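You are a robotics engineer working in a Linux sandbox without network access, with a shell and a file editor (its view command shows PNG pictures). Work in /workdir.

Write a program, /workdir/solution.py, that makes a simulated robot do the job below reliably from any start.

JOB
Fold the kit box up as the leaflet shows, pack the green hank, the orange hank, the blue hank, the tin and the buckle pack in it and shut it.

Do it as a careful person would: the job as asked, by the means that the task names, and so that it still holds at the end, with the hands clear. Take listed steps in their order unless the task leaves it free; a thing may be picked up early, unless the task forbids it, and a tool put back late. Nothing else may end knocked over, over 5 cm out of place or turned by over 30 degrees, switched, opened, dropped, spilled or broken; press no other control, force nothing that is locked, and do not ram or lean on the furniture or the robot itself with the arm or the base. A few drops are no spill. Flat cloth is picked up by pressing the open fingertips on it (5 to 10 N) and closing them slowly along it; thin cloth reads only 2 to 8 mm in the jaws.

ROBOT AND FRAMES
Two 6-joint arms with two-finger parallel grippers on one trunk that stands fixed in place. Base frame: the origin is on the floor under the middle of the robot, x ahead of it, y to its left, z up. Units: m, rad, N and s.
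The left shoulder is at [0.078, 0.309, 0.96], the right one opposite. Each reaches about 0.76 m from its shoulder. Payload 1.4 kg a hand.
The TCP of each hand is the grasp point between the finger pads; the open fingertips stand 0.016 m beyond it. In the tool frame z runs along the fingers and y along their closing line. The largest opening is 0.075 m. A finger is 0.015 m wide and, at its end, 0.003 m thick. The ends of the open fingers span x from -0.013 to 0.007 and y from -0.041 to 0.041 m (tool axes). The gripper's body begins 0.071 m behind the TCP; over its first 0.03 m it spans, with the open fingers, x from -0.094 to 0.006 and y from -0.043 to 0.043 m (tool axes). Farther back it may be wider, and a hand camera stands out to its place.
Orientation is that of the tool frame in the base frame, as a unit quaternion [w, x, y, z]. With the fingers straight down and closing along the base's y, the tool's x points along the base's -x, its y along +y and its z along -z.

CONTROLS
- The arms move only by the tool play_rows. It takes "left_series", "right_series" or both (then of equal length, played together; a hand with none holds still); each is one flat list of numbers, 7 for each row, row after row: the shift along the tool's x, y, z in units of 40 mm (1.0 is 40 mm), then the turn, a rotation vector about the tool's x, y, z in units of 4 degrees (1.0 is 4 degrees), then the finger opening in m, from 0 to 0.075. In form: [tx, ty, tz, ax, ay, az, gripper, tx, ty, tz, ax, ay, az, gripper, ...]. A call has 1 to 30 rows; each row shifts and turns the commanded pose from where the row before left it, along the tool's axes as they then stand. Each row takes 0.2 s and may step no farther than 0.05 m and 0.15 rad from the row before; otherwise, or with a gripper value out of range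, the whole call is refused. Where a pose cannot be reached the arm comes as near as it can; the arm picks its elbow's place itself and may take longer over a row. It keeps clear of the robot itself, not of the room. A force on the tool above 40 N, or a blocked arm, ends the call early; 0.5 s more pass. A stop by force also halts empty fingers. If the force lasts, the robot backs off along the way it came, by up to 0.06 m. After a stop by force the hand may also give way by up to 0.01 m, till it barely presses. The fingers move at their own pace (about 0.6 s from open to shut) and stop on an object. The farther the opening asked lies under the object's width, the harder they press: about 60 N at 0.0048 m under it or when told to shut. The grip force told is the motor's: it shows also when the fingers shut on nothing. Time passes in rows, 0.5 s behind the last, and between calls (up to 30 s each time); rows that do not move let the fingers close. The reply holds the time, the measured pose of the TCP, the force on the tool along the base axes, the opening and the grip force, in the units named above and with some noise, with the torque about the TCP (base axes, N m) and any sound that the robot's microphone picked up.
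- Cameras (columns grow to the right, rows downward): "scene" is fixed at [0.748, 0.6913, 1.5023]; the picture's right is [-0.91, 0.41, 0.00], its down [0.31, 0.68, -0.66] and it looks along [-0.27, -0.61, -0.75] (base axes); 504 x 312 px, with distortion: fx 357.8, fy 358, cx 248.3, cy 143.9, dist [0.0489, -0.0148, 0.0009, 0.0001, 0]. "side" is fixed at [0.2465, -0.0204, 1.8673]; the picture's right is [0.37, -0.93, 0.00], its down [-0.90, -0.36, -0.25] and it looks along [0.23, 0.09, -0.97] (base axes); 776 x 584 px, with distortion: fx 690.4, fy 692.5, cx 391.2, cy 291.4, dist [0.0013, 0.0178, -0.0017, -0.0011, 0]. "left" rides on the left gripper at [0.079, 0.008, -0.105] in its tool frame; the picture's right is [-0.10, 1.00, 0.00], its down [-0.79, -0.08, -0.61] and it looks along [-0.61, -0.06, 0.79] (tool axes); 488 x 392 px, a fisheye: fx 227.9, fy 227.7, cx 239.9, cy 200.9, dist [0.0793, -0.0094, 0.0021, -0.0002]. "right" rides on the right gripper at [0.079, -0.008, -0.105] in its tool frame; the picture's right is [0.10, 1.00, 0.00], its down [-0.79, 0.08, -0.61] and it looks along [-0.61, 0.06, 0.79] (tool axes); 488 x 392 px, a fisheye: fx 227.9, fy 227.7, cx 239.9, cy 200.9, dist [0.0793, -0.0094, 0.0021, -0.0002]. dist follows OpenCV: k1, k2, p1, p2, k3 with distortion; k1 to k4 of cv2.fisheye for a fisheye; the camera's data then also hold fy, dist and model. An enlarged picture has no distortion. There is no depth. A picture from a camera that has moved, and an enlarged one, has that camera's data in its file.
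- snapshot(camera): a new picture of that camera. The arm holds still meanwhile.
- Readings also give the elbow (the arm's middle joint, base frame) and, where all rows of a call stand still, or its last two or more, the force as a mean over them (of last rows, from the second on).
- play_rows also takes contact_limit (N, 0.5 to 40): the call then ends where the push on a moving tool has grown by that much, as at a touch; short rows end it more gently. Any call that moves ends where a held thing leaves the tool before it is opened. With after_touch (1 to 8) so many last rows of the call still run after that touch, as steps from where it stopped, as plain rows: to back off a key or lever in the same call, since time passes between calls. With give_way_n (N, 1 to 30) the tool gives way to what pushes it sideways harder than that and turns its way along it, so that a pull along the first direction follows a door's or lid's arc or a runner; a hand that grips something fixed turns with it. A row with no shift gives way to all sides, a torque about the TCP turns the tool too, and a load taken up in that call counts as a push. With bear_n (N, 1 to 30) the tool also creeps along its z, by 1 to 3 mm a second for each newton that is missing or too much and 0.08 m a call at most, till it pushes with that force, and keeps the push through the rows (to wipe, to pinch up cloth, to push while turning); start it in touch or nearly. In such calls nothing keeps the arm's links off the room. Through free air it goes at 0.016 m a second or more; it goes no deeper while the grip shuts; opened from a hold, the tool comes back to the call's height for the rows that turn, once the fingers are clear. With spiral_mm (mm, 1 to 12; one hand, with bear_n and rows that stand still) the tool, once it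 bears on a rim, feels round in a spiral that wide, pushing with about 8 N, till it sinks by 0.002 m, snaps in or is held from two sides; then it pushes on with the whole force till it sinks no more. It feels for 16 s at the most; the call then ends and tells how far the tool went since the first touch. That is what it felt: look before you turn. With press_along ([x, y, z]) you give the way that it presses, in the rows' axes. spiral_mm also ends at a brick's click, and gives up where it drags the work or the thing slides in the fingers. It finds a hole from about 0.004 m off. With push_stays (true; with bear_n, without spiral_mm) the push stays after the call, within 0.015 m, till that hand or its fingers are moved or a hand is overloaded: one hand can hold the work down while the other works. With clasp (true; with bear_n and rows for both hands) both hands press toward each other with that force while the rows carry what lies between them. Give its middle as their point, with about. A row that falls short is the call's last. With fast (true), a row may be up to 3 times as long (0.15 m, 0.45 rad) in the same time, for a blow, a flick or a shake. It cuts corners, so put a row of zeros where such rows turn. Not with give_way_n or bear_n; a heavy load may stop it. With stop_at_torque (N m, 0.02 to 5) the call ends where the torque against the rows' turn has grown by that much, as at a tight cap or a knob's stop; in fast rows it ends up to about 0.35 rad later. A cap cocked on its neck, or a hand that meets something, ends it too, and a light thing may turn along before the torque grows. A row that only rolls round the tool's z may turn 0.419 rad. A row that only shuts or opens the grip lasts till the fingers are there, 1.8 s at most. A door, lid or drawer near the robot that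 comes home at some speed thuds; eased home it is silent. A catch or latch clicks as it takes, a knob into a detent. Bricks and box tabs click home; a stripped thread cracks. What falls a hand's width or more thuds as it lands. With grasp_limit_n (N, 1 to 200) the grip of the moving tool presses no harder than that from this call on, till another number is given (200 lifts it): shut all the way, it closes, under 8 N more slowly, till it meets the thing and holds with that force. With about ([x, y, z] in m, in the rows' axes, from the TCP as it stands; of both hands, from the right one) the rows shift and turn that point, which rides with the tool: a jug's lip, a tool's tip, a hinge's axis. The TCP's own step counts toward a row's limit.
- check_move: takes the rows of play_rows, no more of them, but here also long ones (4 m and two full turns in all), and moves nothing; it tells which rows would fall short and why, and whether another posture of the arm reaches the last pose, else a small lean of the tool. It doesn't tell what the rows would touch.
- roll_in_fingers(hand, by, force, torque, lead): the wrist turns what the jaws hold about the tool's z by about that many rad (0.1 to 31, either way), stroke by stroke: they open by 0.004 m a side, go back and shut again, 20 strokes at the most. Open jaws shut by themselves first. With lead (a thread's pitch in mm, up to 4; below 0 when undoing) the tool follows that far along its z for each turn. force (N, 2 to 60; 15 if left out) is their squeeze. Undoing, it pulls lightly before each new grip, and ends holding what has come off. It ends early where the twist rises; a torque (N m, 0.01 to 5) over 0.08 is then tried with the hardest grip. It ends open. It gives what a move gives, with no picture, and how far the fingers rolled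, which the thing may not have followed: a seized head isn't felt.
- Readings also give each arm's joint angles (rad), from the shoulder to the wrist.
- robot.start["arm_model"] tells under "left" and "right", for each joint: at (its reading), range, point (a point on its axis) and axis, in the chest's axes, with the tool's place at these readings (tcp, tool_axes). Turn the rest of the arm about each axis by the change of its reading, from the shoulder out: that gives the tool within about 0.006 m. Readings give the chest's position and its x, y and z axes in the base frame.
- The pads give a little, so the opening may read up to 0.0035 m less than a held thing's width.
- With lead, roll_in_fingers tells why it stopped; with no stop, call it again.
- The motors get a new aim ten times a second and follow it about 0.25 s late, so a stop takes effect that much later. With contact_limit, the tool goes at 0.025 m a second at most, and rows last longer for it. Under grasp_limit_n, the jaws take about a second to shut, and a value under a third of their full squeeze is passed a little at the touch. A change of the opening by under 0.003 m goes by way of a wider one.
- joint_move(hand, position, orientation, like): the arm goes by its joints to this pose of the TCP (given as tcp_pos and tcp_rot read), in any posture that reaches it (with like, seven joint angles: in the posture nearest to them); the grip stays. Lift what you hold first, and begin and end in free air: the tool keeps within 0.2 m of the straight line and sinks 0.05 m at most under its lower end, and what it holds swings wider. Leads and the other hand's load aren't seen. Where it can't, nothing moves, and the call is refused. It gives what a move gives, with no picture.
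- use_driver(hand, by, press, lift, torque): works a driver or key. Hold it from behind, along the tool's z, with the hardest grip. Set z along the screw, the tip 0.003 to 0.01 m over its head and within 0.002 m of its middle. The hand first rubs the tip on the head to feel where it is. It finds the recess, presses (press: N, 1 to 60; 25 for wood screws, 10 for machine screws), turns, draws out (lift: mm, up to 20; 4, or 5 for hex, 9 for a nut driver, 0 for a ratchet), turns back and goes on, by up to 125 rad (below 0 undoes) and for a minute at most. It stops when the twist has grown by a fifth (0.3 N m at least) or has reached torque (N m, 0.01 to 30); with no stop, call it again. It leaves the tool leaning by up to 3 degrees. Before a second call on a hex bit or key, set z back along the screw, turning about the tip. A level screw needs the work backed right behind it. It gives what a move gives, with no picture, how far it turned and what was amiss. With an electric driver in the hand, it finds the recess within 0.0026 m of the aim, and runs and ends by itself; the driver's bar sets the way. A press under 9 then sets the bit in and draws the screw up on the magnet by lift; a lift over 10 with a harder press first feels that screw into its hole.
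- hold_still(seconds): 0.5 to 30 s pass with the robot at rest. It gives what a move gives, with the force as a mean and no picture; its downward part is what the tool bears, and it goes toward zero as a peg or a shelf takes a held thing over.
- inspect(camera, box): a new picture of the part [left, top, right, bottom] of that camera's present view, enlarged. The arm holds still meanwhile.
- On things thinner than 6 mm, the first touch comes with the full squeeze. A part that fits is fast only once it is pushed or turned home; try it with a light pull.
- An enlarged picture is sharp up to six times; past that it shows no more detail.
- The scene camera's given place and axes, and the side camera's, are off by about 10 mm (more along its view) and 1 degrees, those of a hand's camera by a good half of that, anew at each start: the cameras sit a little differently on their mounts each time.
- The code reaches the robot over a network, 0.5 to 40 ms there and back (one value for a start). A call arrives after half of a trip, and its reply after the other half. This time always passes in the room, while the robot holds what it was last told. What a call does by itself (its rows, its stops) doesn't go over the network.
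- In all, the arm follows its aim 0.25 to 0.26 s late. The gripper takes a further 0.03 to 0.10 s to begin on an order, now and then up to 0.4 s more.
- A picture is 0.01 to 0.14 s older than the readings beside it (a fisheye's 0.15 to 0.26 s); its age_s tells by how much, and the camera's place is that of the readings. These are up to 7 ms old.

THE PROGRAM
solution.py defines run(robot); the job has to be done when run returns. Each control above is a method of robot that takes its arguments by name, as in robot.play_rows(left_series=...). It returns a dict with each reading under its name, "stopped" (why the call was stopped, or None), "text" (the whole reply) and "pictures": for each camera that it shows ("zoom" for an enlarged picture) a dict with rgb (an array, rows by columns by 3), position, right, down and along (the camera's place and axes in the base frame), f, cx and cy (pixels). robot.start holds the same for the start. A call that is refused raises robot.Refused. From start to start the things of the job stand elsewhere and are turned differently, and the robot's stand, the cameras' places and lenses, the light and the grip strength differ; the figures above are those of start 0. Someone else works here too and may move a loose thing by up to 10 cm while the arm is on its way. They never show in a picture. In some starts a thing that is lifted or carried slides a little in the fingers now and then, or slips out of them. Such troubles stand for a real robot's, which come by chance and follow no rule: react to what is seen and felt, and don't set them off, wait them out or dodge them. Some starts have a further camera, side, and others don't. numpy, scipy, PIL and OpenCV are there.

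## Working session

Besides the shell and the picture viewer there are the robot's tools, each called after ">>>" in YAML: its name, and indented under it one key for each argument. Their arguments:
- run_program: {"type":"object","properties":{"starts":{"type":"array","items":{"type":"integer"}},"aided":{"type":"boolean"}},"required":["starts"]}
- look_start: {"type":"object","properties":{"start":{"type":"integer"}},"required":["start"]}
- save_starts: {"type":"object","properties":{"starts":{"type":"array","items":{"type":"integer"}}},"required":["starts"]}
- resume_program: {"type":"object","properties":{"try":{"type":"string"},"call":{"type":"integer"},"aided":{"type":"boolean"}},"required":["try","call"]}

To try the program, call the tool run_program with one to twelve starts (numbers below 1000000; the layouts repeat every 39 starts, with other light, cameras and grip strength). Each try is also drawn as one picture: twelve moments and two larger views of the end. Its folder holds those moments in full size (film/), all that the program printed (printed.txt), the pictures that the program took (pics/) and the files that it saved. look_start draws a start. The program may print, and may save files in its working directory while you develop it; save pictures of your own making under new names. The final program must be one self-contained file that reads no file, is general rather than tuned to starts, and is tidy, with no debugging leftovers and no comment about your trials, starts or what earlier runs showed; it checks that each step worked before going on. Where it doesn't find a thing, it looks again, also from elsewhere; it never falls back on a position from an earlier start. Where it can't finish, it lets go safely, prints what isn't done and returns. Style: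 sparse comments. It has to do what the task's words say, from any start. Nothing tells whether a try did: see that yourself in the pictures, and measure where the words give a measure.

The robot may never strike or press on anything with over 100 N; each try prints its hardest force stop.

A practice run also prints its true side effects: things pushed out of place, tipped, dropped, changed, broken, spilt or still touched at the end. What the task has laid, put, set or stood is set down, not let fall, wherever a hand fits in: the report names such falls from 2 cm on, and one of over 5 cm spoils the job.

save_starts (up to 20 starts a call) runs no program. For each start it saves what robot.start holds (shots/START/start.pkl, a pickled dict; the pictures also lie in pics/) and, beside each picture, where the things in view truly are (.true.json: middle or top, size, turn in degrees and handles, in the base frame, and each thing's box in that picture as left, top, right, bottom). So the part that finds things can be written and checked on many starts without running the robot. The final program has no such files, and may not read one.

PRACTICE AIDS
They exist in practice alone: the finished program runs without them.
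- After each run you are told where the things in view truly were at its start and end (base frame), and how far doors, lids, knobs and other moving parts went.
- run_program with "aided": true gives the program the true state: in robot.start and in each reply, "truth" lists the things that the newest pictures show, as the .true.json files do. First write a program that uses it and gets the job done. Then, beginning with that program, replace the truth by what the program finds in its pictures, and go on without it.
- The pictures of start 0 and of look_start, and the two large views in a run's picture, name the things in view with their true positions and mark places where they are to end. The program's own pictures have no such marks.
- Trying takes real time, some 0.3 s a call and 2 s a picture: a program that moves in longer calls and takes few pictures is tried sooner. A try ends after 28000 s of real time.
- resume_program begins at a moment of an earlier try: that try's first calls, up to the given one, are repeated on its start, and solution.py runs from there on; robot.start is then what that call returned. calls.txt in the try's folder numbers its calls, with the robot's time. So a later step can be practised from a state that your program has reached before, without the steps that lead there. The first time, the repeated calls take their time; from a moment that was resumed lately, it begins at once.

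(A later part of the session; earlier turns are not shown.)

>>> run_program:
  starts: [1045,1050,253,166]
  aided: true

```text
start 1045: the program ran to its end; ended at 1236 s after 948 calls; force stops 0; side effects: none; picture: runs/110_start1045/film.png
truly, at the start (base frame, m): kit box middle [0.352, -0.062, 0.741], turned -13.0 degrees; green hank middle [0.413, -0.416, 0.75], turned -146.0 degrees; kit box inside top [0.352, -0.06, 0.743], turned -13.0 degrees; orange hank middle [0.27, -0.388, 0.75], turned 87.0 degrees; blue hank middle [0.292, 0.337, 0.75], turned -120.0 degrees; tin middle [0.366, -0.313, 0.749], turned -27.0 degrees; buckle pack middle [0.591, 0.269, 0.749], turned 92.0 degrees; kit box inner wall middle [0.315, -0.225, 0.741], turned to -0.0 degrees (shut 90.0, open 0.0); kit box wall top middle [0.321, -0.197, 0.741], turned to -0.0 degrees (shut 90.0, open 0.0); kit box front wall middle [0.328, -0.168, 0.741], turned to -0.0 degrees (shut 90.0, open 0.0); kit box right front ear middle [0.453, -0.195, 0.741], turned to -0.0 degrees (shut 90.0, open 0.0); kit box left back ear middle [0.251, 0.071, 0.741], turned to 0.0 degrees (shut 90.0, open 0.0); kit box left front ear middle [0.203, -0.139, 0.741], turned to -0.0 degrees (shut 90.0, open 0.0); kit box left side middle [0.227, -0.034, 0.741], turned to 0.0 degrees (shut 90.0, open 0.0); kit box back wall middle [0.376, 0.044, 0.741], turned to -0.0 degrees (shut 90.0, open 0.0); kit box left lid wing middle [0.285, 0.173, 0.741], turned to 0.0 degrees (shut 90.0, open 0.0)
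truly, at the end (base frame, m): kit box middle [0.402, -0.064, 0.741], turned 0.0 degrees; green hank middle [0.332, -0.059, 0.753], turned -90.0 degrees; kit box inside top [0.402, -0.062, 0.743], turned 0.0 degrees; orange hank middle [0.361, -0.058, 0.753], turned 92.0 degrees; blue hank middle [0.406, -0.06, 0.753], turned 88.0 degrees; tin middle [0.457, -0.085, 0.752], turned 63.0 degrees; buckle pack middle [0.453, -0.027, 0.752], turned 89.0 degrees; kit box wall top middle [0.402, -0.142, 0.795], turned to 87.4 degrees (shut 90.0, open 0.0); kit box left front ear middle [0.33, -0.142, 0.768], turned to 89.6 degrees (shut 90.0, open 0.0); kit box front wall middle [0.402, -0.146, 0.768], turned to 89.5 degrees (shut 90.0, open 0.0); kit box inner wall middle [0.402, -0.139, 0.769], turned to 91.9 degrees (shut 90.0, open 0.0); kit box lid flap middle [0.402, -0.134, 0.766], turned to 85.1 degrees (shut 90.0, open 0.0); cord end fuser plug middle [0.23, 0.553, 0.83], turned 180.0 degrees; kit box lid middle [0.402, -0.057, 0.791], turned to 94.7 degrees (shut 90.0, open 0.0); kit box left side middle [0.301, -0.063, 0.768], turned to 89.7 degrees (shut 90.0, open 0.0); kit box left lid wing middle [0.305, -0.059, 0.771], turned to 89.4 degrees (shut 90.0, open 0.0)
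truly, parts that move: kit box inner wall turns from 90 (shut) to 0 (open) degrees: -0 at the start, -0 to 123 on the way, 91.9 at the end; kit box wall top turns from 90 (shut) to 0 (open) degrees: -0 at the start, -0 to 88.3 on the way, 87.4 at the end; kit box front wall turns from 90 (shut) to 0 (open) degrees: -0 at the start, -15.3 to 91.1 on the way, 89.5 at the end; kit box right front ear turns from 90 (shut) to 0 (open) degrees: -0 at the start, -11.7 to 172 on the way, 89.6 at the end; kit box left back ear turns from 90 (shut) to 0 (open) degrees: 0 at the start, -34.3 to 172 on the way, 89.7 at the end; kit box left front ear turns from 90 (shut) to 0 (open) degrees: -0 at the start, -33.9 to 172.1 on the way, 89.6 at the end; kit box left side turns from 90 (shut) to 0 (open) degrees: 0 at the start, 0 to 149.9 on the way, 89.7 at the end; kit box back wall turns from 90 (shut) to 0 (open) degrees: -0 at the start, -0.7 to 90.6 on the way, 87.8 at the end

start 1050: the program ran to its end; ended at 849 s after 652 calls; force stops 2, the hardest at 41 N; side effects: none; picture: runs/110_start1050/film.png
truly, at the start (base frame, m): kit box middle [0.485, 0.112, 0.741], turned 144.0 degrees; green hank middle [0.313, -0.373, 0.75], turned 164.0 degrees; kit box inside top [0.484, 0.111, 0.743], turned 144.0 degrees; orange hank middle [0.327, -0.281, 0.75], turned -55.0 degrees; blue hank middle [0.352, 0.331, 0.75], turned -174.0 degrees; tin middle [0.512, -0.319, 0.749], turned 2.0 degrees; buckle pack middle [0.499, 0.42, 0.749], turned -85.0 degrees; kit box right side middle [0.381, 0.188, 0.741], turned to 0.0 degrees (shut 90.0, open 0.0); kit box lid flap middle [0.302, -0.138, 0.741], turned to 0.0 degrees (shut 90.0, open 0.0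); kit box right back ear middle [0.318, 0.101, 0.741], turned to 0.0 degrees (shut 90.0, open 0.0); kit box lid middle [0.36, -0.058, 0.741], turned to 0.0 degrees (shut 90.0, open 0.0); kit box left lid wing middle [0.453, -0.13, 0.741], turned to 0.0 degrees (shut 90.0, open 0.0); kit box right front ear middle [0.445, 0.275, 0.741], turned to -0.0 degrees (shut 90.0, open 0.0); kit box back wall middle [0.421, 0.025, 0.741], turned to -0.0 degrees (shut 90.0, open 0.0); kit box right lid wing middle [0.263, 0.008, 0.741], turned to 0.0 degrees (shut 90.0, open 0.0); kit box left back ear middle [0.524, -0.05, 0.741], turned to 0.0 degrees (shut 90.0, open 0.0)
truly, at the end (base frame, m): kit box middle [0.417, 0.108, 0.741], turned 175.0 degrees; green hank middle [0.392, 0.105, 0.753], turned -106.0 degrees; kit box inside top [0.417, 0.106, 0.743], turned 175.0 degrees; orange hank middle [0.43, 0.097, 0.753], turned 84.0 degrees; blue hank middle [0.473, 0.098, 0.753], turned 85.0 degrees; tin middle [0.361, 0.149, 0.752], turned 60.0 degrees; buckle pack middle [0.353, 0.083, 0.761], turned 87.0 degrees; kit box wall top middle [0.425, 0.186, 0.795], turned to 86.7 degrees (shut 90.0, open 0.0); kit box front wall middle [0.425, 0.189, 0.768], turned to 89.5 degrees (shut 90.0, open 0.0); kit box inner wall middle [0.424, 0.182, 0.769], turned to 92.5 degrees (shut 90.0, open 0.0); kit box lid flap middle [0.424, 0.177, 0.766], turned to 85.2 degrees (shut 90.0, open 0.0); kit box right side middle [0.316, 0.117, 0.768], turned to 90.1 degrees (shut 90.0, open 0.0); kit box right lid wing middle [0.32, 0.112, 0.771], turned to 90.4 degrees (shut 90.0, open 0.0); kit box lid middle [0.417, 0.101, 0.791], turned to 94.6 degrees (shut 90.0, open 0.0); cord end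 fuser plug middle [0.33, 0.603, 0.83], turned 180.0 degrees; kit box right back ear middle [0.338, 0.036, 0.768], turned to 89.5 degrees (shut 90.0, open 0.0)
truly, parts that move: kit box right side turns from 90 (shut) to 0 (open) degrees: 0 at the start, 0 to 149.2 on the way, 90.1 at the end; kit box lid flap turns from 90 (shut) to 0 (open) degrees: 0 at the start, 0 to 124.8 on the way, 85.2 at the end; kit box right back ear turns from 90 (shut) to 0 (open) degrees: 0 at the start, -31.5 to 172 on the way, 89.5 at the end; kit box lid turns from 90 (shut) to 0 (open) degrees: 0 at the start, -6.9 to 94.7 on the way, 94.6 at the end; kit box left lid wing turns from 90 (shut) to 0 (open) degrees: 0 at the start, 0 to 172 on the way, 94.6 at the end; kit box right front ear turns from 90 (shut) to 0 (open) degrees: -0 at the start, -31.1 to 172 on the way, 89.6 at the end; kit box back wall turns from 90 (shut) to 0 (open) degrees: -0 at the start, -0.4 to 90.6 on the way, 87.8 at the end; kit box right lid wing turns from 90 (shut) to 0 (open) degrees: 0 at the start, 0 to 172 on the way, 90.4 at the end

start 253: the program ran to its end; ended at 885 s after 670 calls; force stops 2, the hardest at 40 N; side effects: none; picture: runs/110_start253/film.png
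truly, at the start (base frame, m): kit box middle [0.396, -0.032, 0.741], turned -20.0 degrees; green hank middle [0.255, -0.312, 0.75], turned -61.0 degrees; kit box inside top [0.397, -0.03, 0.743], turned -20.0 degrees; orange hank middle [0.386, -0.33, 0.75], turned -59.0 degrees; blue hank middle [0.388, 0.376, 0.75], turned 176.0 degrees; tin middle [0.502, -0.368, 0.749], turned 22.0 degrees; buckle pack middle [0.301, 0.311, 0.749], turned -38.0 degrees; kit box left back ear middle [0.313, 0.113, 0.741], turned to 0.0 degrees (shut 90.0, open 0.0); kit box inner wall middle [0.339, -0.189, 0.741], turned to -0.0 degrees (shut 90.0, open 0.0); kit box wall top middle [0.349, -0.162, 0.741], turned to -0.0 degrees (shut 90.0, open 0.0); kit box left side middle [0.276, 0.012, 0.741], turned to 0.0 degrees (shut 90.0, open 0.0); kit box front wall middle [0.359, -0.133, 0.741], turned to -0.0 degrees (shut 90.0, open 0.0); kit box back wall middle [0.433, 0.07, 0.741], turned to -0.0 degrees (shut 90.0, open 0.0); kit box left lid wing middle [0.36, 0.21, 0.741], turned to 0.0 degrees (shut 90.0, open 0.0); kit box right front ear middle [0.48, -0.177, 0.741], turned to -0.0 degrees (shut 90.0, open 0.0); kit box left front ear middle [0.239, -0.089, 0.741], turned to -0.0 degrees (shut 90.0, open 0.0)
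truly, at the end (base frame, m): kit box middle [0.394, -0.074, 0.741], turned -2.0 degrees; green hank middle [0.324, -0.069, 0.753], turned 87.0 degrees; kit box inside top [0.394, -0.072, 0.743], turned -2.0 degrees; orange hank middle [0.361, -0.075, 0.753], turned 91.0 degrees; blue hank middle [0.391, -0.07, 0.753], turned 89.0 degrees; tin middle [0.446, -0.103, 0.752], turned 170.0 degrees; buckle pack middle [0.447, -0.045, 0.752], turned -94.0 degrees; kit box wall top middle [0.391, -0.152, 0.795], turned to 85.9 degrees (shut 90.0, open 0.0); kit box left front ear middle [0.319, -0.149, 0.768], turned to 89.6 degrees (shut 90.0, open 0.0); kit box front wall middle [0.391, -0.155, 0.768], turned to 89.5 degrees (shut 90.0, open 0.0); kit box inner wall middle [0.391, -0.148, 0.769], turned to 93.3 degrees (shut 90.0, open 0.0); kit box lid flap middle [0.392, -0.144, 0.766], turned to 85.1 degrees (shut 90.0, open 0.0); cord end fuser plug middle [0.28, 0.553, 0.83], turned 180.0 degrees; kit box lid middle [0.395, -0.067, 0.791], turned to 94.6 degrees (shut 90.0, open 0.0); kit box left side middle [0.293, -0.069, 0.768], turned to 89.7 degrees (shut 90.0, open 0.0); kit box left lid wing middle [0.298, -0.065, 0.771], turned to 91.8 degrees (shut 90.0, open 0.0)
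truly, parts that move: kit box left back ear turns from 90 (shut) to 0 (open) degrees: 0 at the start, -65.4 to 172 on the way, 89.5 at the end; kit box inner wall turns from 90 (shut) to 0 (open) degrees: -0 at the start, -0 to 123.4 on the way, 93.3 at the end; kit box wall top turns from 90 (shut) to 0 (open) degrees: -0 at the start, -0 to 87.1 on the way, 85.9 at the end; kit box left side turns from 90 (shut) to 0 (open) degrees: 0 at the start, 0 to 157.7 on the way, 89.7 at the end; kit box front wall turns from 90 (shut) to 0 (open) degrees: -0 at the start, -15.5 to 90.7 on the way, 89.5 at the end; kit box back wall turns from 90 (shut) to 0 (open) degrees: -0 at the start, -0.8 to 90.6 on the way, 87.8 at the end; kit box left lid wing turns from 90 (shut) to 0 (open) degrees: 0 at the start, 0 to 172 on the way, 91.8 at the end; kit box right front ear turns from 90 (shut) to 0 (open) degrees: -0 at the start, -30.6 to 172 on the way, 89.6 at the end

start 166: the program ran to its end; ended at 929 s after 715 calls; force stops 0; side effects: none; picture: runs/110_start166/film.png
truly, at the start (base frame, m): kit box middle [0.41, -0.068, 0.741], turned 4.0 degrees; green hank middle [0.61, -0.254, 0.75], turned 169.0 degrees; kit box inside top [0.41, -0.066, 0.743], turned 4.0 degrees; orange hank middle [0.394, -0.451, 0.75], turned 175.0 degrees; blue hank middle [0.473, 0.386, 0.75], turned 14.0 degrees; tin middle [0.353, -0.39, 0.749], turned 160.0 degrees; buckle pack middle [0.289, 0.377, 0.749], turned -29.0 degrees; cord end fuser plug middle [0.28, 0.553, 0.83], turned 180.0 degrees; kit box left front ear middle [0.29, -0.185, 0.741], turned to -0.0 degrees (shut 90.0, open 0.0); kit box left side middle [0.282, -0.078, 0.741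], turned to 0.0 degrees (shut 90.0, open 0.0); kit box front wall middle [0.418, -0.176, 0.741], turned to -0.0 degrees (shut 90.0, open 0.0); kit box wall top middle [0.42, -0.206, 0.741], turned to -0.0 degrees (shut 90.0, open 0.0); kit box inner wall middle [0.422, -0.235, 0.741], turned to -0.0 degrees (shut 90.0, open 0.0); cord end fuser cord middle [0.279, 0.641, 0.76]; kit box lid flap middle [0.386, 0.241, 0.741], turned to 0.0 degrees (shut 90.0, open 0.0); top right parts cabinet drawer middle [0.495, 0.665, 0.904], slid to 0.0 (shut 0.0, open 0.125)
truly, at the end (base frame, m): kit box middle [0.406, -0.049, 0.741], turned 1.0 degrees; green hank middle [0.334, -0.049, 0.753], turned -87.0 degrees; kit box inside top [0.406, -0.047, 0.743], turned 1.0 degrees; orange hank middle [0.363, -0.041, 0.753], turned -86.0 degrees; blue hank middle [0.404, -0.044, 0.753], turned -88.0 degrees; tin middle [0.46, -0.075, 0.752], turned -143.0 degrees; buckle pack middle [0.453, -0.017, 0.752], turned -109.0 degrees; kit box wall top middle [0.408, -0.127, 0.795], turned to 85.8 degrees (shut 90.0, open 0.0); kit box left front ear middle [0.336, -0.128, 0.768], turned to 89.6 degrees (shut 90.0, open 0.0); cord end fuser plug middle [0.28, 0.553, 0.83], turned 180.0 degrees; kit box front wall middle [0.408, -0.13, 0.768], turned to 89.5 degrees (shut 90.0, open 0.0); kit box inner wall middle [0.408, -0.123, 0.769], turned to 93.4 degrees (shut 90.0, open 0.0); kit box lid flap middle [0.407, -0.119, 0.766], turned to 85.1 degrees (shut 90.0, open 0.0); kit box left side middle [0.305, -0.051, 0.768], turned to 90.8 degrees (shut 90.0, open 0.0); kit box left lid wing middle [0.309, -0.046, 0.771], turned to 90.3 degrees (shut 90.0, open 0.0); kit box lid middle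 [0.406, -0.041, 0.791], turned to 94.7 degrees (shut 90.0, open 0.0)
truly, parts that move: kit box left front ear turns from 90 (shut) to 0 (open) degrees: -0 at the start, -70.9 to 172.1 on the way, 89.6 at the end; kit box left side turns from 90 (shut) to 0 (open) degrees: 0 at the start, 0 to 158.6 on the way, 90.8 at the end; kit box front wall turns from 90 (shut) to 0 (open) degrees: -0 at the start, -2.1 to 90.6 on the way, 89.5 at the end; kit box wall top turns from 90 (shut) to 0 (open) degrees: -0 at the start, -0 to 87.5 on the way, 85.8 at the end; kit box inner wall turns from 90 (shut) to 0 (open) degrees: -0 at the start, -0 to 123.3 on the way, 93.4 at the end; kit box lid flap turns from 90 (shut) to 0 (open) degrees: 0 at the start, 0 to 115.7 on the way, 85.1 at the end; top right parts cabinet drawer slides from 0 (shut) to 125 (open) mm: 0 at the start, 0 to 0 on the way, 0 at the end; kit box lid turns from 90 (shut) to 0 (open) degrees: 0 at the start, -9.4 to 94.7 on the way, 94.7 at the end
```

```bash
cd /workdir; python3 dev/sm.py 110
```

```text
110_start1045 bent[ssss]68#57 rs[Ssso]126#98 <TROUBLE raise the left side the robot is in its own way@126> <TROUBLE raise the left side the robot is in its own way@126> <TROUBLE raise the left side the robot is in its own way@126> <TROUBLE raise the left side the robot is in its own way@126> <TROUBLE raise the left side the robot is in its own way@126> ls[Ssso]204#175 lfe[tw]230#195 <TROUBLE fold the right front ear in no way to reach the right front ear with both hands@244> <stop@276  row 2 (right hand): the arm was blocked (hand on something outside)> <stop@346  row 2 (right hand): the arm was blocked (hand on something outside)> <stop@418  row 2 (left hand): the arm was blocked (hand on something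 outside)> <TROUBLE fold the right front ear in no way to reach the right front ear with both hands@445> rfe[tSoStoStoSSw]481#398 lbe[tw]510#422 rbe[tw]544#450 lifte[oL]590#482 tray[R]627#505 <TROUBLE raise the left wing the robot is in its own way@643> <TROUBLE raise the left wing the robot is in its own way@712> <TROUBLE raise the left wing the robot is in its own way@759> <TROUBLE raise the left wing the robot is in its own way@759> <TROUBLE raise the left wing the robot is in its own way@759> <TROUBLE raise the left wing the robot is in its own way@786> <TROUBLE raise the left wing the robot is in its own way@868> lw[ssosssSsSsssso]923#700 rw[ssso]989#745 flap[sso]1037#779 raise[U]1057#793 gh[ppp]1096#830 oh[p]1116#846 bh[p]1140#866 tin[p]1161#883 bp[pp]1189#911 packe[]1193#916 <ALL DONE@1233> D end 1236 

110_start1050 bent[sss]57#50 <stop@91  row 16 (left hand):  40 N > ls[SSsso]148#118 rs[sso]202#157 lfe[tw]230#181 rfe[tw]256#203 lbe[tw]298#236 rbe[tw]322#256 lifte[L]346#271 tray[R]382#292 <TROUBLE raise the left wing no way to reach the left wing@382> <TROUBLE raise the left wing no way to reach the left wing@395> <stop@445  row 13 (right hand):  41 N > <TROUBLE raise the left wing the robot is in its own way@514> <TROUBLE raise the left wing the robot is in its own way@514> <TROUBLE raise the left wing the robot is in its own way@514> lw[SSsssSsSso]550#434 rw[so]586#457 flap[sso]633#490 raise[U]653#504 gh[p]686#526 <TROUBLE pack the things the robot is in its own way@686> oh[p]716#550 bh[p]739#569 tin[p]765#589 bp[p]791#607 packe[]794#612 <ALL DONE@846> SD end 849 

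110_start166 bent[sss]55#48 rs[ssoSo]149#116 ls[sssoSo]250#187 lfe[tw]280#211 rfe[tw]316#241 lbe[tw]351#269 rbe[tw]385#297 <TROUBLE close the front wall the robot is in its own way@425> lifte[ooL]453#347 tray[R]490#369 <TROUBLE raise the left wing the robot is in its own way@490> <TROUBLE raise the left wing the robot is in its own way@542> lw[sssso]587#441 rw[ssSsSo]672#504 flap[sso]720#537 raise[U]740#551 gh[p]763#568 oh[p]784#585 bh[p]806#604 <stop@816  row 3 (right hand): the held thing left the tool> <TROUBLE pack the things stopped in row 3 (right hand): the held thing left the tool; the commanded pose is now@816> tin[pp]860#660 bp[p]884#680 packe[]888#685 <ALL DONE@927> D end 929 

110_start253 <TROUBLE bend the inner wall the robot is in its own way@68> bent[sssssSs]106#87 rs[ssoo]176#139 <stop@185  row 9 (right hand):  40 N > ls[sso]233#181 lfe[tw]266#207 <stop@351  row 14 (right hand): the arm was blocked> <TROUBLE fold the right front ear in stopped in row 14 (right hand): the arm was blocked; the commanded pose is@351> rfe[totoSSw]399#314 lbe[tw]436#342 rbe[tw]470#370 lifte[L]493#384 tray[R]530#405 lw[ssso]587#446 <TROUBLE raise the right wing no way to reach the right wing@587> rw[Sso]631#478 flap[sso]679#511 raise[UU]725#544 gh[p]750#562 oh[p]773#579 bh[p]796#599 tin[p]818#616 bp[p]840#635 packe[]844#640 <ALL DONE@882> D end 885 
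```

```bash
cd /workdir; cat dev/cl.py; python3 dev/cl.py 110_start1045/ 126 485 | cut -c1-250
```

```text
# compact log: python3 dev/cl.py run_glob [from_t] [to_t] [drop-regex]
import sys,re,glob,ast
d=sorted(glob.glob('/workdir/runs/'+sys.argv[1]) or glob.glob('/workdir/runs/'+sys.argv[1]+'*'))[-1]; a=float(sys.argv[2]) if len(sys.argv)>2 else 0; b=float(sys.argv[3]) if len(sys.argv)>3 else 1e9
drop=sys.argv[4] if len(sys.argv)>4 else '^keep'
def short(k): return k.replace('lid wing','w').replace('wing','w').replace('lid flap','flap').replace('right ','R').replace('left ','L').replace('front ear','fe').replace('back ear','be').replace('side','s').replace('front wall','F').replace('wall top','T').replace('inner wall','I').replace('back wall','B')
t=0; prev={'look':{},'true':{}}; print(d)
for l in open(d+'/log.txt'):
    l=l.rstrip(); m=re.match(r'(\d+) ',l)
    if m: t=int(m.group(1))
    kind='look' if l.startswith('  look') else 'true'
    def f(m):
        try: D=ast.literal_eval(m.group(0))
        except Exception: return m.group(0)
        P=prev[kind]; out=' '.join('%s%d'%(short(k)+'=',v) for k,v in D.items() if abs(P.get(k,0)-v)>=2)
        P.update({k:v for k,v in D.items() if abs(P.get(k,0)-v)>=2}); return '{'+out+'}'
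    l=re.sub(r'\{[^}]*\}',f,l); l=re.sub(r'stops so far: \d+(, the hardest at \d+ N)?|np.float64','',l); l=l if l.startswith('WHY') else re.sub(r'stopped in row[^{]*','',l); l=re.sub(r'\[\(0\.(\d+), (-?[\d.]+), (-?\d+)\.0, (\d+)\)\]',r'@\1,\2,\3,\4',l)
    l=re.sub(r'(\d)\.\d+(?=[ \]]|$)',r'\1',l) if kind=='look' and 0 else l
    l=l.replace('(the readings are from after the stop); the commanded pose is now the measured one','').replace('| ','').replace('  ',' ')
    if kind=='look':
        if '{}' in l and float(l.split()[3])>.7: continue
        l=re.sub(r'\[.*',lambda m:'['+' '.join('%.0f'%float(x) for x in m.group(0).strip('[]').split())+']',l)
    if a<=t<=b and not re.search(drop,l): print(l[:230])
/workdir/runs/110_start1045/
126 after R tip 160 -46 84 miss -1 1 -1 F 1 0 -3 w 0.2 g 38 {Rs=81 Rfe=-1} @355,-0.035,-7,0
126 KEEP right side L tip -4 117 1 miss 7 -2 2 F 0 -1 20 w 0.1 g 40 R tip 160 -46 84 miss -1 1 -1 F 1 0 -3 w 0.2 g 38 {} @355,-0.035,-7,0
 look 21 right 0.99 {Rbe=-2} [357 -37 352]
check 0 right hand would fall short: row 2 (row 2: the arm would meet the robot's body; short by 0.092 m and 0.209 rad; another posture of the arm reaches the last pose)
TROUBLE raise the left side the robot is in its own way
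check 0 right hand would fall short: row 2 (row 2: the arm would meet the robot's body; short by 0.092 m and 0.209 rad; another posture of the arm reaches the last pose)
TROUBLE raise the left side the robot is in its own way
check 0 right hand would fall short: row 2 (row 2: the arm would meet the robot's body; short by 0.091 m and 0.192 rad; another posture of the arm reaches the last pose)
TROUBLE raise the left side the robot is in its own way
check 0 right hand would fall short: row 2 (row 2: the arm would meet the robot's body; short by 0.089 m and 0.192 rad; another posture of the arm reaches the last pose)
TROUBLE raise the left side the robot is in its own way
check 0 right hand would fall short: row 2 (row 2: the arm would meet the robot's body; short by 0.089 m and 0.192 rad; another posture of the arm reaches the last pose)
TROUBLE raise the left side the robot is in its own way
slide right 0.629610328486714 ('right side', 0, -1, 20) [ 0.395 -0.06  6.336]
 look 27 right 0.96 {Rs=83} [356 -37 352]
148 slid R tip 142 -1 32 miss 3 2 0 F -8 -4 -0 w 2.0 g 48 {Rs=89} @394,-0.056,3,1
151 placed R tip 103 -22 84 miss 1 -0 0 F 1 0 -2 w 40.3 g 0 {Rs=81} @394,-0.056,3,0
 stroke left side flip -1 lean 0 tilt 34 along 1 pin 15.0 shut 11.3
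158 gripped L tip -124 58 -1 miss 3 -3 3 F -3 1 23 w 68.2 g 12 {} @391,-0.056,3,0
 look 30 left 0.93 {Ls=18} [390 -57 363]
164 after L tip -117 55 80 miss 0 0 2 F -0 -0 -1 w 74.8 g 0 {Ls=18} @39,-0.057,3,0
 stroke left side flip 1 lean 0 tilt 41 along -1 pin 17.1 shut 12.7
171 gripped R tip -122 -58 2 miss 3 3 2 F -2 1 22 w 65.7 g 14 {} @389,-0.057,3,0
 look 32 right 0.99 {Ls=29} [397 -56 364]
177 after R tip -128 -53 86 miss 1 -2 -3 F -1 -1 -3 w 75.3 g 0 {Ls=28} @396,-0.054,4,0
 look 33 left 0.94 {I=39} [397 -55 364]
overfold left side 151 right 0.84 -1 [-0.259 0.  -0.966] 1
189 push 140 R tip -72 -51 26 miss 2 -4 -3 F -8 -1 10 w 0.2 g 40 {Ls=138 Lfe=-3 Lbe=-4} @398,-0.054,4,0
190 push 142 R tip -71 -51 25 miss 1 -4 -2 F -5 0 9 w 0.2 g 40 {Ls=140 Lfe=-7 Lbe=-7} @398,-0.054,4,0
191 push 143 R tip -71 -52 25 miss 1 -3 -1 F -6 -1 11 w 0.2 g 40 {Lfe=-10 Lbe=-10} @398,-0.054,4,0
192 push 144 R tip -70 -51 24 miss -0 -4 -1 F -5 1 13 w 0.2 g 40 {Ls=142 Lfe=-12 Lbe=-13} @398,-0.054,4,0
193 push 146 R tip -69 -52 23 miss -1 -3 0 F -7 -1 14 w 0.2 g 39 {Ls=144 Lfe=-16 Lbe=-16} @398,-0.054,4,0
194 push 147 R tip -69 -51 23 miss -2 -4 1 F -7 1 14 w 0.2 g 40 {Lfe=-18 Lbe=-18} @398,-0.054,4,0
195 push 148 R tip -68 -52 22 miss -2 -3 1 F -8 0 16 w 0.2 g 40 {Ls=146 Lfe=-21 Lbe=-21} @398,-0.054,4,0
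196 push 150 R tip -68 -51 21 miss -2 -4 2 F -8 -2 17 w 0.2 g 40 {Lfe=-24 Lbe=-25} @398,-0.054,4,0
201 over 152 L tip -3 117 -0 miss 3 -1 3 F -1 0 20 w 0.0 g 40 R tip -67 -51 20 miss -3 -4 4 F -8 0 16 w 0.2 g 40 {Ls=150 Lfe=-34 Lbe=-34} @398,-0.054,4,0
 look 35 right 0.82 {Ls=93 Lfe=-15 Lbe=-22} [399 -49 364]
204 after R tip -146 -59 85 miss -0 -1 -2 F 0 -1 -3 w 0.2 g 40 {Lfe=-15 Ls=89 Lbe=-15} @398,-0.054,4,0
204 KEEP left side L tip -4 111 -0 miss 3 -1 3 F -1 0 19 w 0.0 g 40 R tip -146 -59 85 miss -0 -1 -2 F 0 -1 -3 w 0.2 g 40 {} @398,-0.054,4,0
 look 37 right 0.79 {Lbe=-18} [399 -50 364]
gauge left front ear -18 72
left front ear right (-1, 0, 0)
213 twist R tip -82 -90 34 miss -4 2 0 F -1 -2 1 w 41.2 g 0 {Lfe=76 Ls=87} @398,-0.054,4,0
gauge left front ear 33 23
 look 39 right 0.91 {T=4 Lfe=34} [401 -55 364]
216 ear left R tip -99 -95 73 miss 0 2 1 F -1 1 -2 w 54.6 g 0 {Lfe=37} @398,-0.054,4,0
 look 40 right 0.88 {Ls=95} [401 -54 364]
gauge left front ear 33 34
left front ear right (1, 18, 0)
228 ear R tip -100 -38 22 miss 1 2 -0 F -0 -1 2 w 10.1 g 25 {Lfe=172 Ls=90} @398,-0.054,4,0
gauge left front ear 93 38
 look 42 right 0.84 {Ls=87 Lfe=97} [402 -56 364]
230 ear left R tip -90 -94 80 miss -1 1 -2 F -2 -0 -3 w 43.7 g 0 {Lfe=95 Ls=87} @399,-0.054,5,0
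230 KEEP left front ear L tip -7 117 -0 miss 3 -1 3 F -0 -0 19 w 0.0 g 40 R tip -90 -94 80 miss -1 1 -2 F -2 -0 -3 w 43.7 g 0 {} @399,-0.054,5,0
 look 44 right 0.48 {} [402 -56 364]
gauge right front ear 0 25
 look 45 right 0.52 {} [402 -56 364]
right front ear right (-1, 0, -10)
240 twist R tip 83 -83 34 miss 1 -1 1 F 6 2 -1 w 41.9 g 0 {Rfe=72 Rs=76} @399,-0.054,5,0
gauge right front ear 33 43
 look 46 right 0.95 {Rs=76 Rfe=36} [400 -53 365]
244 ear left R tip 88 -102 72 miss 1 1 1 F 1 -2 -3 w 53.8 g 0 {Rfe=36} @399,-0.054,5,0
TROUBLE fold the right front ear in no way to reach the right front ear with both hands
slide right 0.17405230219588005 ('left side', 0, -1, 0) [ 0.415 -0.06  6.336]
256 slid R tip -91 -5 31 miss 2 -0 2 F -3 -2 0 w 2.2 g 52 {Ls=90} @409,-0.057,4,0
 look 48 right 0.88 {Ls=90 Lbe=-16} [412 -58 363]
259 placed R tip -100 -2 87 miss 0 1 1 F 0 1 -2 w 40.1 g 0 {} @409,-0.057,4,0
 look 50 right 0.97 {Lfe=93} [412 -58 364]
overfold right side 151 right 2.39 0 [ 0.259 -0.  -0.966] 1
272 push 105 R tip 92 0 36 miss -22 -0 -12 F 10 1 8 w 0.0 g 39 {B=2 Rs=112 lid=2 Rbe=-1 F=-15} @409,-0.057,4,3
273 push 106 R tip 92 1 35 miss -22 -1 -12 F 10 1 10 w 0.0 g 39 {} @409,-0.057,4,3
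274 push 108 R tip 91 1 34 miss -20 -1 -11 F 11 1 11 w 0.0 g 39 {} @409,-0.057,4,3
275 push 143 R tip 76 -2 21 miss -6 2 3 F 6 -1 8 w 0.0 g 39 {Rs=138 Rbe=-5 Rfe=-4} @408,-0.057,4,0
276 push 145 R tip 75 -2 19 miss -5 2 4 F 9 -1 10 w 0.0 g 40 {Rs=140 Rbe=-7 Rfe=-7} @408,-0.057,4,0
276 push 148 R tip 74 -2 18 miss -4 2 5 F 8 1 10 w 0.0 g 39 {Rs=142 Rbe=-11 Rfe=-12} @408,-0.057,4,0
WHY ['', 'stopped in row 2 (right hand): the arm was blocked (hand on something outside); the commanded pose is now the measured one']
stopped 
278 stop L tip -3 112 8 miss -0 0 -0 F -0 0 1 w 0.0 g 40 R tip 89 -2 23 miss 0 -0 -0 F 1 0 1 w 0.0 g 39 {Rs=120 Rfe=-1} @405,-0.057,3,0
 look 51 right 1.00 {Rs=83 Rbe=-22} [383 -57 358]
gauge right side 84 52
 look 52 right 1.00 {T=1} [383 -57 358]
290 after R tip 159 8 148 miss 1 4 17 F 6 4 -1 w 19.8 g 0 {Rs=83} @381,-0.056,-2,0
slide left 0.2805569412434938 ('left side', 0, 1, 0) [ 0.415 -0.06  6.336]
299 slid L tip -69 -9 33 miss 0 -2 0 F -4 6 1 w 2.1 g 49 {F=-1} @411,-0.063,3,1
 look 54 left 0.69 {Rs=81} [414 -62 363]
302 placed L tip -99 2 88 miss -2 -1 -0 F 0 -0 -2 w 40.2 g 0 {} @411,-0.063,3,0
 look 55 left 0.93 {Rbe=3} [414 -63 363]
 look 57 right 0.36 {} [413 -63 363]
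gauge right front ear 0 55
 look 58 right 0.36 {} [413 -63 363]
right front ear right (-1, 0, -10)
319 twist R tip 82 -84 33 miss 2 -0 2 F 6 1 -1 w 41.4 g 1 {Rfe=74 Rs=78} @411,-0.063,3,0
gauge right front ear 36 47
 look 59 right 0.96 {Rs=76} [412 -62 363]
323 ear left R tip 89 -100 70 miss -1 1 2 F 2 0 -2 w 54.2 g 0 {Rfe=36 Rs=75} @411,-0.063,3,0
 look 60 left 0.89 {I=37} [413 -61 363]
overfold right side 151 right 2.59 0 [ 0.259 -0.  -0.966] 1
339 push 118 R tip 87 -2 29 miss -17 2 -5 F 11 2 8 w 0.0 g 40 {Rs=105} @403,-0.064,1,2
340 push 120 R tip 86 -2 28 miss -16 2 -4 F -1 -6 8 w 0.0 g 40 {} @403,-0.064,1,2
341 push 121 R tip 86 -2 28 miss -16 2 -4 F 9 1 10 w 0.0 g 40 {} @403,-0.064,1,2
342 push 122 R tip 85 -2 27 miss -15 2 -3 F 4 -4 10 w 0.0 g 40 {} @403,-0.064,1,2
343 push 123 R tip 85 -2 26 miss -15 2 -3 F 7 -2 12 w 0.0 g 40 {Rfe=34} @403,-0.064,1,2
344 push 126 R tip 85 -2 24 miss -15 2 -1 F 7 -3 12 w 0.0 g 40 {F=-10} @403,-0.064,1,2
345 push 127 R tip 85 -2 24 miss -15 2 -0 F 5 -3 13 w 0.0 g 40 {Rbe=-1} @403,-0.064,1,2
346 push 141 R tip 83 -2 17 miss -12 2 6 F 8 -1 12 w 0.0 g 40 {Rs=108} @4,-0.064,0,2
WHY ['', 'stopped in row 2 (right hand): the arm was blocked (hand on something outside); the commanded pose is now the measured one']
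stopped 
347 stop L tip -5 113 8 miss -0 -0 -0 F -0 -1 2 w 0.1 g 39 R tip 96 -2 22 miss -0 0 -0 F 0 -0 1 w 0.0 g 40 {Rs=92 Rfe=32} @392,-0.063,-1,1
 look 62 right 1.00 {Rs=83 Rfe=-2 Rbe=-22} [382 -63 357]
gauge right side 72 99
 look 63 right 1.00 {Rs=74} [382 -63 357]
359 after R tip 167 15 73 miss 1 2 4 F -4 -2 0 w 20.1 g 0 {Rs=84} @381,-0.061,-2,1
slide left 0.3801662179138852 ('left side', 0, 1, 0) [ 0.415 -0.06  6.336]
 look 64 left 0.53 {Rs=80} [382 -63 357]
369 slid L tip -69 -6 31 miss 0 -0 2 F -4 5 -0 w 2.4 g 49 {F=-2} @411,-0.06,3,1
 look 65 left 0.62 {} [414 -58 363]
373 placed L tip -100 -2 87 miss -1 -0 1 F -1 1 -2 w 40.1 g 0 {} @411,-0.06,3,1
 look 66 left 0.94 {Rbe=2} [413 -59 363]
 look 68 right 0.26 {} [413 -60 363]
gauge right front ear -42 0
gauge right front ear 33 1
 look 69 right 0.30 {} [413 -60 363]
right front ear right (-1, 0, -10)
395 twist R tip 85 -84 33 miss 0 -0 2 F 3 1 -2 w 41.3 g 0 {Rfe=74 Rs=75} @411,-0.06,3,0
gauge right front ear 39 43
 look 70 right 0.94 {Rs=75 Rfe=39} [412 -59 363]
399 ear left R tip 87 -99 70 miss 2 -0 2 F -1 -1 -3 w 54.4 g 0 {Rfe=39} @411,-0.06,3,0
overfold right side 151 left 2.48 1 [ 0.259 -0.  -0.966] 1
415 push 99 L tip 97 59 31 miss -26 -4 -7 F 9 0 8 w 0.1 g 40 {Rs=93} @404,-0.059,5,0
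416 push 100 L tip 96 59 30 miss -26 -4 -7 F 7 2 10 w 0.1 g 39 {} @404,-0.059,5,0
417 push 101 L tip 96 59 30 miss -26 -4 -6 F 7 2 10 w 0.1 g 38 {} @404,-0.059,5,0
418 push 102 L tip 96 59 29 miss -25 -4 -6 F 10 -1 13 w 0.1 g 39 {} @404,-0.059,5,0
WHY ['', 'stopped in row 2 (left hand): the arm was blocked (hand on something outside); the commanded pose is now the measured one']
stopped 
419 stop L tip 106 56 33 miss 0 0 -0 F -2 2 2 w 0.1 g 39 R tip -26 -43 8 miss -0 0 -0 F 0 1 0 w 0.3 g 40 {Rs=86} @402,-0.059,6,0
 look 73 left 1.00 {Rs=86 Rfe=-22 Rbe=-3} [401 -55 367]
gauge right side 84 467
431 after L tip 149 44 57 miss 5 -4 19 F 1 -2 -2 w 20.1 g 0 {Rs=84} @397,-0.06,7,0
slide left 0.3887144256242119 ('left side', 0, 1, 0) [ 0.415 -0.06  6.336]
 look 75 left 0.62 {Rs=84} [399 -57 367]
442 slid L tip -87 3 31 miss 2 -0 2 F -3 5 0 w 2.0 g 52 {} @41,-0.066,3,0
 look 76 left 0.57 {Rs=82} [413 -64 363]
445 placed L tip -100 5 87 miss 1 -1 1 F 0 -1 -2 w 40.1 g 0 {} @41,-0.066,3,0
TROUBLE fold the right front ear in no way to reach the right front ear with both hands
slide left 0.3969388214363101 ('left side', 35, 1, 0) [ 0.38 -0.06  6.283]
 look 77 left 0.62 {I=39} [413 -65 363]
454 slid L tip -132 47 30 miss -0 0 3 F 3 -4 -2 w 1.7 g 51 {} @378,-0.061,0,0
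 look 78 left 0.67 {Rs=80 Rfe=-24 Rbe=-1} [379 -62 360]
456 placed L tip -101 37 87 miss 1 -1 1 F -0 -0 -3 w 39.9 g 0 {} @378,-0.061,0,0
 look 79 left 0.90 {I=37 Rs=84 Rfe=-27} [379 -61 360]
 look 80 right 0.66 {Rfe=39} [379 -60 360]
 look 82 right 0.99 {I=39} [380 -60 360]
gauge right front ear 36 36
right front ear right (-1, 18, 0)
479 ear R tip 98 -36 23 miss 1 -1 -1 F 2 -0 2 w 10.0 g 19 {Rfe=172 Rs=87} @378,-0.061,0,0
gauge right front ear 93 48
 look 84 right 1.00 {Rfe=96} [380 -61 360]
481 ear left R tip 88 -97 76 miss 1 1 2 F -1 0 -2 w 44.2 g 0 {Rfe=95 Rs=82} @377,-0.061,0,0
481 KEEP right front ear L tip -3 169 -0 miss 2 -2 3 F 0 -1 20 w 0.2 g 39 R tip 88 -97 76 miss 1 1 2 F -1 0 -2 w 44.2 g 0 {} @377,-0.061,0,0
gauge left back ear -15 75
left back ear left (1, 0, 10)
```

```bash
cd /workdir; python3 dev/cl.py 110_start1045/ 627 925 | cut -c1-200
```

```text
/workdir/runs/110_start1045/
627 rolled R tip 8 -110 123 miss 1 0 1 F -5 -2 1 w 75.0 g 0 {} @377,-0.06,1,0
627 KEEP tray L tip -51 19 -1 miss 5 -3 4 F -1 1 21 w 0.1 g 36 R tip 8 -110 123 miss 1 0 1 F -5 -2 1 w 75.0 g 0 {} @377,-0.06,1,0
 stroke left wing flip -1 lean -20 tilt 34 along 0 pin 23.0 shut 17.3
636 gripped L tip -110 228 -0 miss 2 -1 2 F -3 -1 24 w 65.9 g 13 {} @376,-0.06,1,0
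 look 113 left 0.93 {Lw=41} [376 -59 362]
643 after L tip -105 227 82 miss -1 2 1 F 1 -3 -1 w 74.5 g 0 {} @375,-0.061,1,0
check 6 left hand would fall short: row 8 (row 8: the arm would meet the robot's body; short by 0.028 m and 0.0 rad; another posture of the arm reaches the last pose)
TROUBLE raise the left wing the robot is in its own way
 look 115 left 0.98 {Lw=3} [375 -61 361]
 stroke left wing flip -1 lean -20 tilt 34 along 0 pin 23.0 shut 17.2
668 gripped L tip -110 225 -0 miss 2 2 2 F -4 -0 24 w 66.0 g 12 {} @373,-0.061,2,0
 look 117 left 0.93 {Lw=40} [374 -60 362]
675 after L tip -106 225 83 miss -2 1 -0 F 1 -3 -0 w 75.1 g 0 {} @372,-0.061,2,0
 look 119 left 1.00 {Lw=25} [372 -61 362]
overfold left wing 168 left 1.82 1 [-0.5  0.  -0.866] 1
692 over 179 L tip -57 257 2 miss -11 -8 9 F -2 -0 2 w 0.0 g 40 R tip 51 198 -3 miss 4 3 6 F -0 -0 19 w 0.0 g 39 {Rs=89} @373,-0.061,2,0
695 after L tip -130 248 80 miss -3 0 0 F 0 -1 -3 w 0.0 g 40 {} @373,-0.061,2,0
 stroke left wing flip -1 lean -20 tilt 34 along 0 pin 23.0 shut 17.2
705 gripped L tip -108 226 0 miss 0 1 1 F -3 1 25 w 67.8 g 12 {} @371,-0.061,2,0
 look 122 left 0.93 {Lw=41} [372 -59 362]
712 after L tip -105 226 83 miss -3 1 -1 F 2 -3 -1 w 74.7 g 0 {} @371,-0.061,2,0
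check 6 left hand would fall short: row 7, 8 (row 7: the arm would meet the robot's body; short by 0.004 m and 0.0 rad; another posture of the arm reaches the last pose)
TROUBLE raise the left wing the robot is in its own way
 look 124 left 1.00 {Lw=-3} [371 -60 362]
 stroke left wing flip -1 lean -20 tilt 34 along 0 pin 23.1 shut 17.3
741 gripped L tip -108 225 0 miss 0 2 1 F -5 1 24 w 67.1 g 13 {} @37,-0.061,2,0
 look 126 left 1.00 {Lw=3} [369 -60 363]
747 after L tip -104 226 86 miss -2 2 -3 F 1 -2 -1 w 74.5 g 0 {} @368,-0.062,3,0
 stroke left wing flip -1 lean -20 tilt 34 along 0 pin 23.0 shut 17.2
753 gripped L tip -109 226 0 miss 1 1 1 F -3 -0 24 w 66.7 g 8 {} @367,-0.062,3,0
 look 128 left 0.94 {Lw=33} [366 -61 363]
759 after L tip -104 226 85 miss -1 3 -2 F 1 -4 -0 w 74.8 g 0 {Lw=7} @365,-0.063,3,0
check 6 left hand would fall short: row 7, 8 (row 7: the arm would meet the robot's body; short by 0.037 m and 0.0 rad; another posture of the arm reaches the last pose)
TROUBLE raise the left wing the robot is in its own way
check 6 left hand would fall short: row 7, 8 (row 7: the arm would meet the robot's body; short by 0.037 m and 0.0 rad; another posture of the arm reaches the last pose)
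TROUBLE raise the left wing the robot is in its own way
check 6 left hand would fall short: row 7, 8 (row 7: the arm would meet the robot's body; short by 0.039 m and 0.0 rad; another posture of the arm reaches the last pose)
TROUBLE raise the left wing the robot is in its own way
slide left 0.13089527448513993 ('left side', 0, 1, 0) [ 0.395 -0.06  6.336]
783 slid L tip -76 1 34 miss 4 -0 -1 F -3 6 -1 w 2.3 g 52 {Ls=90} @388,-0.064,2,0
786 placed L tip -100 1 90 miss 3 1 -2 F -1 1 -3 w 40.1 g 0 {} @388,-0.065,2,0
 look 132 left 0.66 {Lw=10} [389 -63 362]
 look 133 left 0.94 {Lw=6} [388 -65 362]
check 0 left hand would fall short: row 2 (row 2: the arm would meet the robot's body; short by 0.009 m and 0.017 rad; another posture of the arm reaches the last pose)
TROUBLE raise the left wing the robot is in its own way
 stroke left wing flip -1 lean -20 tilt 34 along 0 pin 23.1 shut 17.3
809 gripped L tip -109 225 0 miss 2 2 2 F -3 -1 23 w 66.7 g 10 {} @387,-0.064,2,0
 look 135 left 0.93 {Lw=31} [387 -64 363]
815 after L tip -106 229 82 miss 1 -1 0 F 0 -0 -2 w 75.1 g 0 {Lw=9} @385,-0.065,3,0
 look 137 left 1.00 {Lw=8} [385 -65 362]
slide right 0.23682172762717008 ('left side', 0, -1, 0) [ 0.395 -0.06  6.336]
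838 slid R tip -93 2 34 miss 0 2 -1 F -3 -3 -0 w 2.4 g 52 {} @394,-0.06,3,0
840 placed R tip -102 1 89 miss -1 -0 -1 F 0 0 -3 w 40.1 g 0 {} @394,-0.059,3,0
 stroke left wing flip 1 lean -20 tilt 20 along 0 pin 23.3 shut 18.7
847 gripped R tip -113 219 -3 miss 5 8 6 F -2 -0 24 w 66.5 g 12 {} @394,-0.06,3,0
 look 141 right 1.00 {Lw=17} [397 -60 363]
854 after R tip -117 225 85 miss 2 0 -3 F -6 -6 -1 w 74.7 g 0 {Lw=17} @395,-0.059,3,0
 stroke left wing flip 1 lean -20 tilt 20 along 0 pin 24.4 shut 19.6
861 gripped R tip -110 220 -2 miss 3 7 6 F -1 1 23 w 69.1 g 10 {} @395,-0.059,3,0
 look 143 right 1.00 {Lw=20} [397 -59 362]
868 after R tip -112 228 85 miss -1 -2 -2 F -6 -6 -1 w 74.7 g 0 {Lw=20} @396,-0.059,2,0
check 0 left hand would fall short: row 2 (row 2: the arm would meet the robot's body; short by 0.009 m and 0.035 rad; another posture of the arm reaches the last pose)
TROUBLE raise the left wing the robot is in its own way
 stroke left wing flip 1 lean -20 tilt 20 along 0 pin 25.1 shut 20.1
880 gripped R tip -111 221 -1 miss 6 6 6 F -1 1 22 w 64.8 g 10 {} @396,-0.059,2,0
888 after R tip -113 227 84 miss 1 -0 -2 F -5 -5 -1 w 74.9 g 0 {} @397,-0.059,2,0
 stroke left wing flip 1 lean 0 tilt 48 along 0 pin 25.2 shut 18.8
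895 gripped L tip -112 230 1 miss 6 -3 3 F -1 -1 20 w 65.9 g 13 {} @396,-0.058,2,0
 look 148 left 1.00 {Lw=27} [397 -60 359]
902 after L tip -115 224 85 miss -2 1 -2 F 3 0 -0 w 74.9 g 0 {Lw=26} @399,-0.061,0,0
overfold left wing 176 left 1.18 1 [ 0. 0. -1.] 1
920 over 173 L tip -73 250 5 miss 5 -1 3 F -3 -1 9 w 0.0 g 38 R tip 15 160 1 miss 4 1 2 F -1 1 20 w 0.0 g 39 {Lw=172} @399,-0.062,-1,0
 look 151 left 0.99 {Lw=99} [400 -61 359]
923 after L tip -120 246 81 miss -2 1 -3 F -0 0 -2 w 0.0 g 38 {Lw=101} @399,-0.061,-1,0
923 KEEP left wing L tip -120 246 81 miss -2 1 -3 F -0 0 -2 w 0.0 g 38 R tip 14 159 1 miss 4 1 2 F -1 -0 19 w 0.0 g 40 {} @399,-0.061,-1,0
 look 153 left 0.99 {Lw=101} [400 -59 359]
 stroke right wing flip -1 lean 0 tilt 34 along 0 pin 23.0 shut 17.3
```

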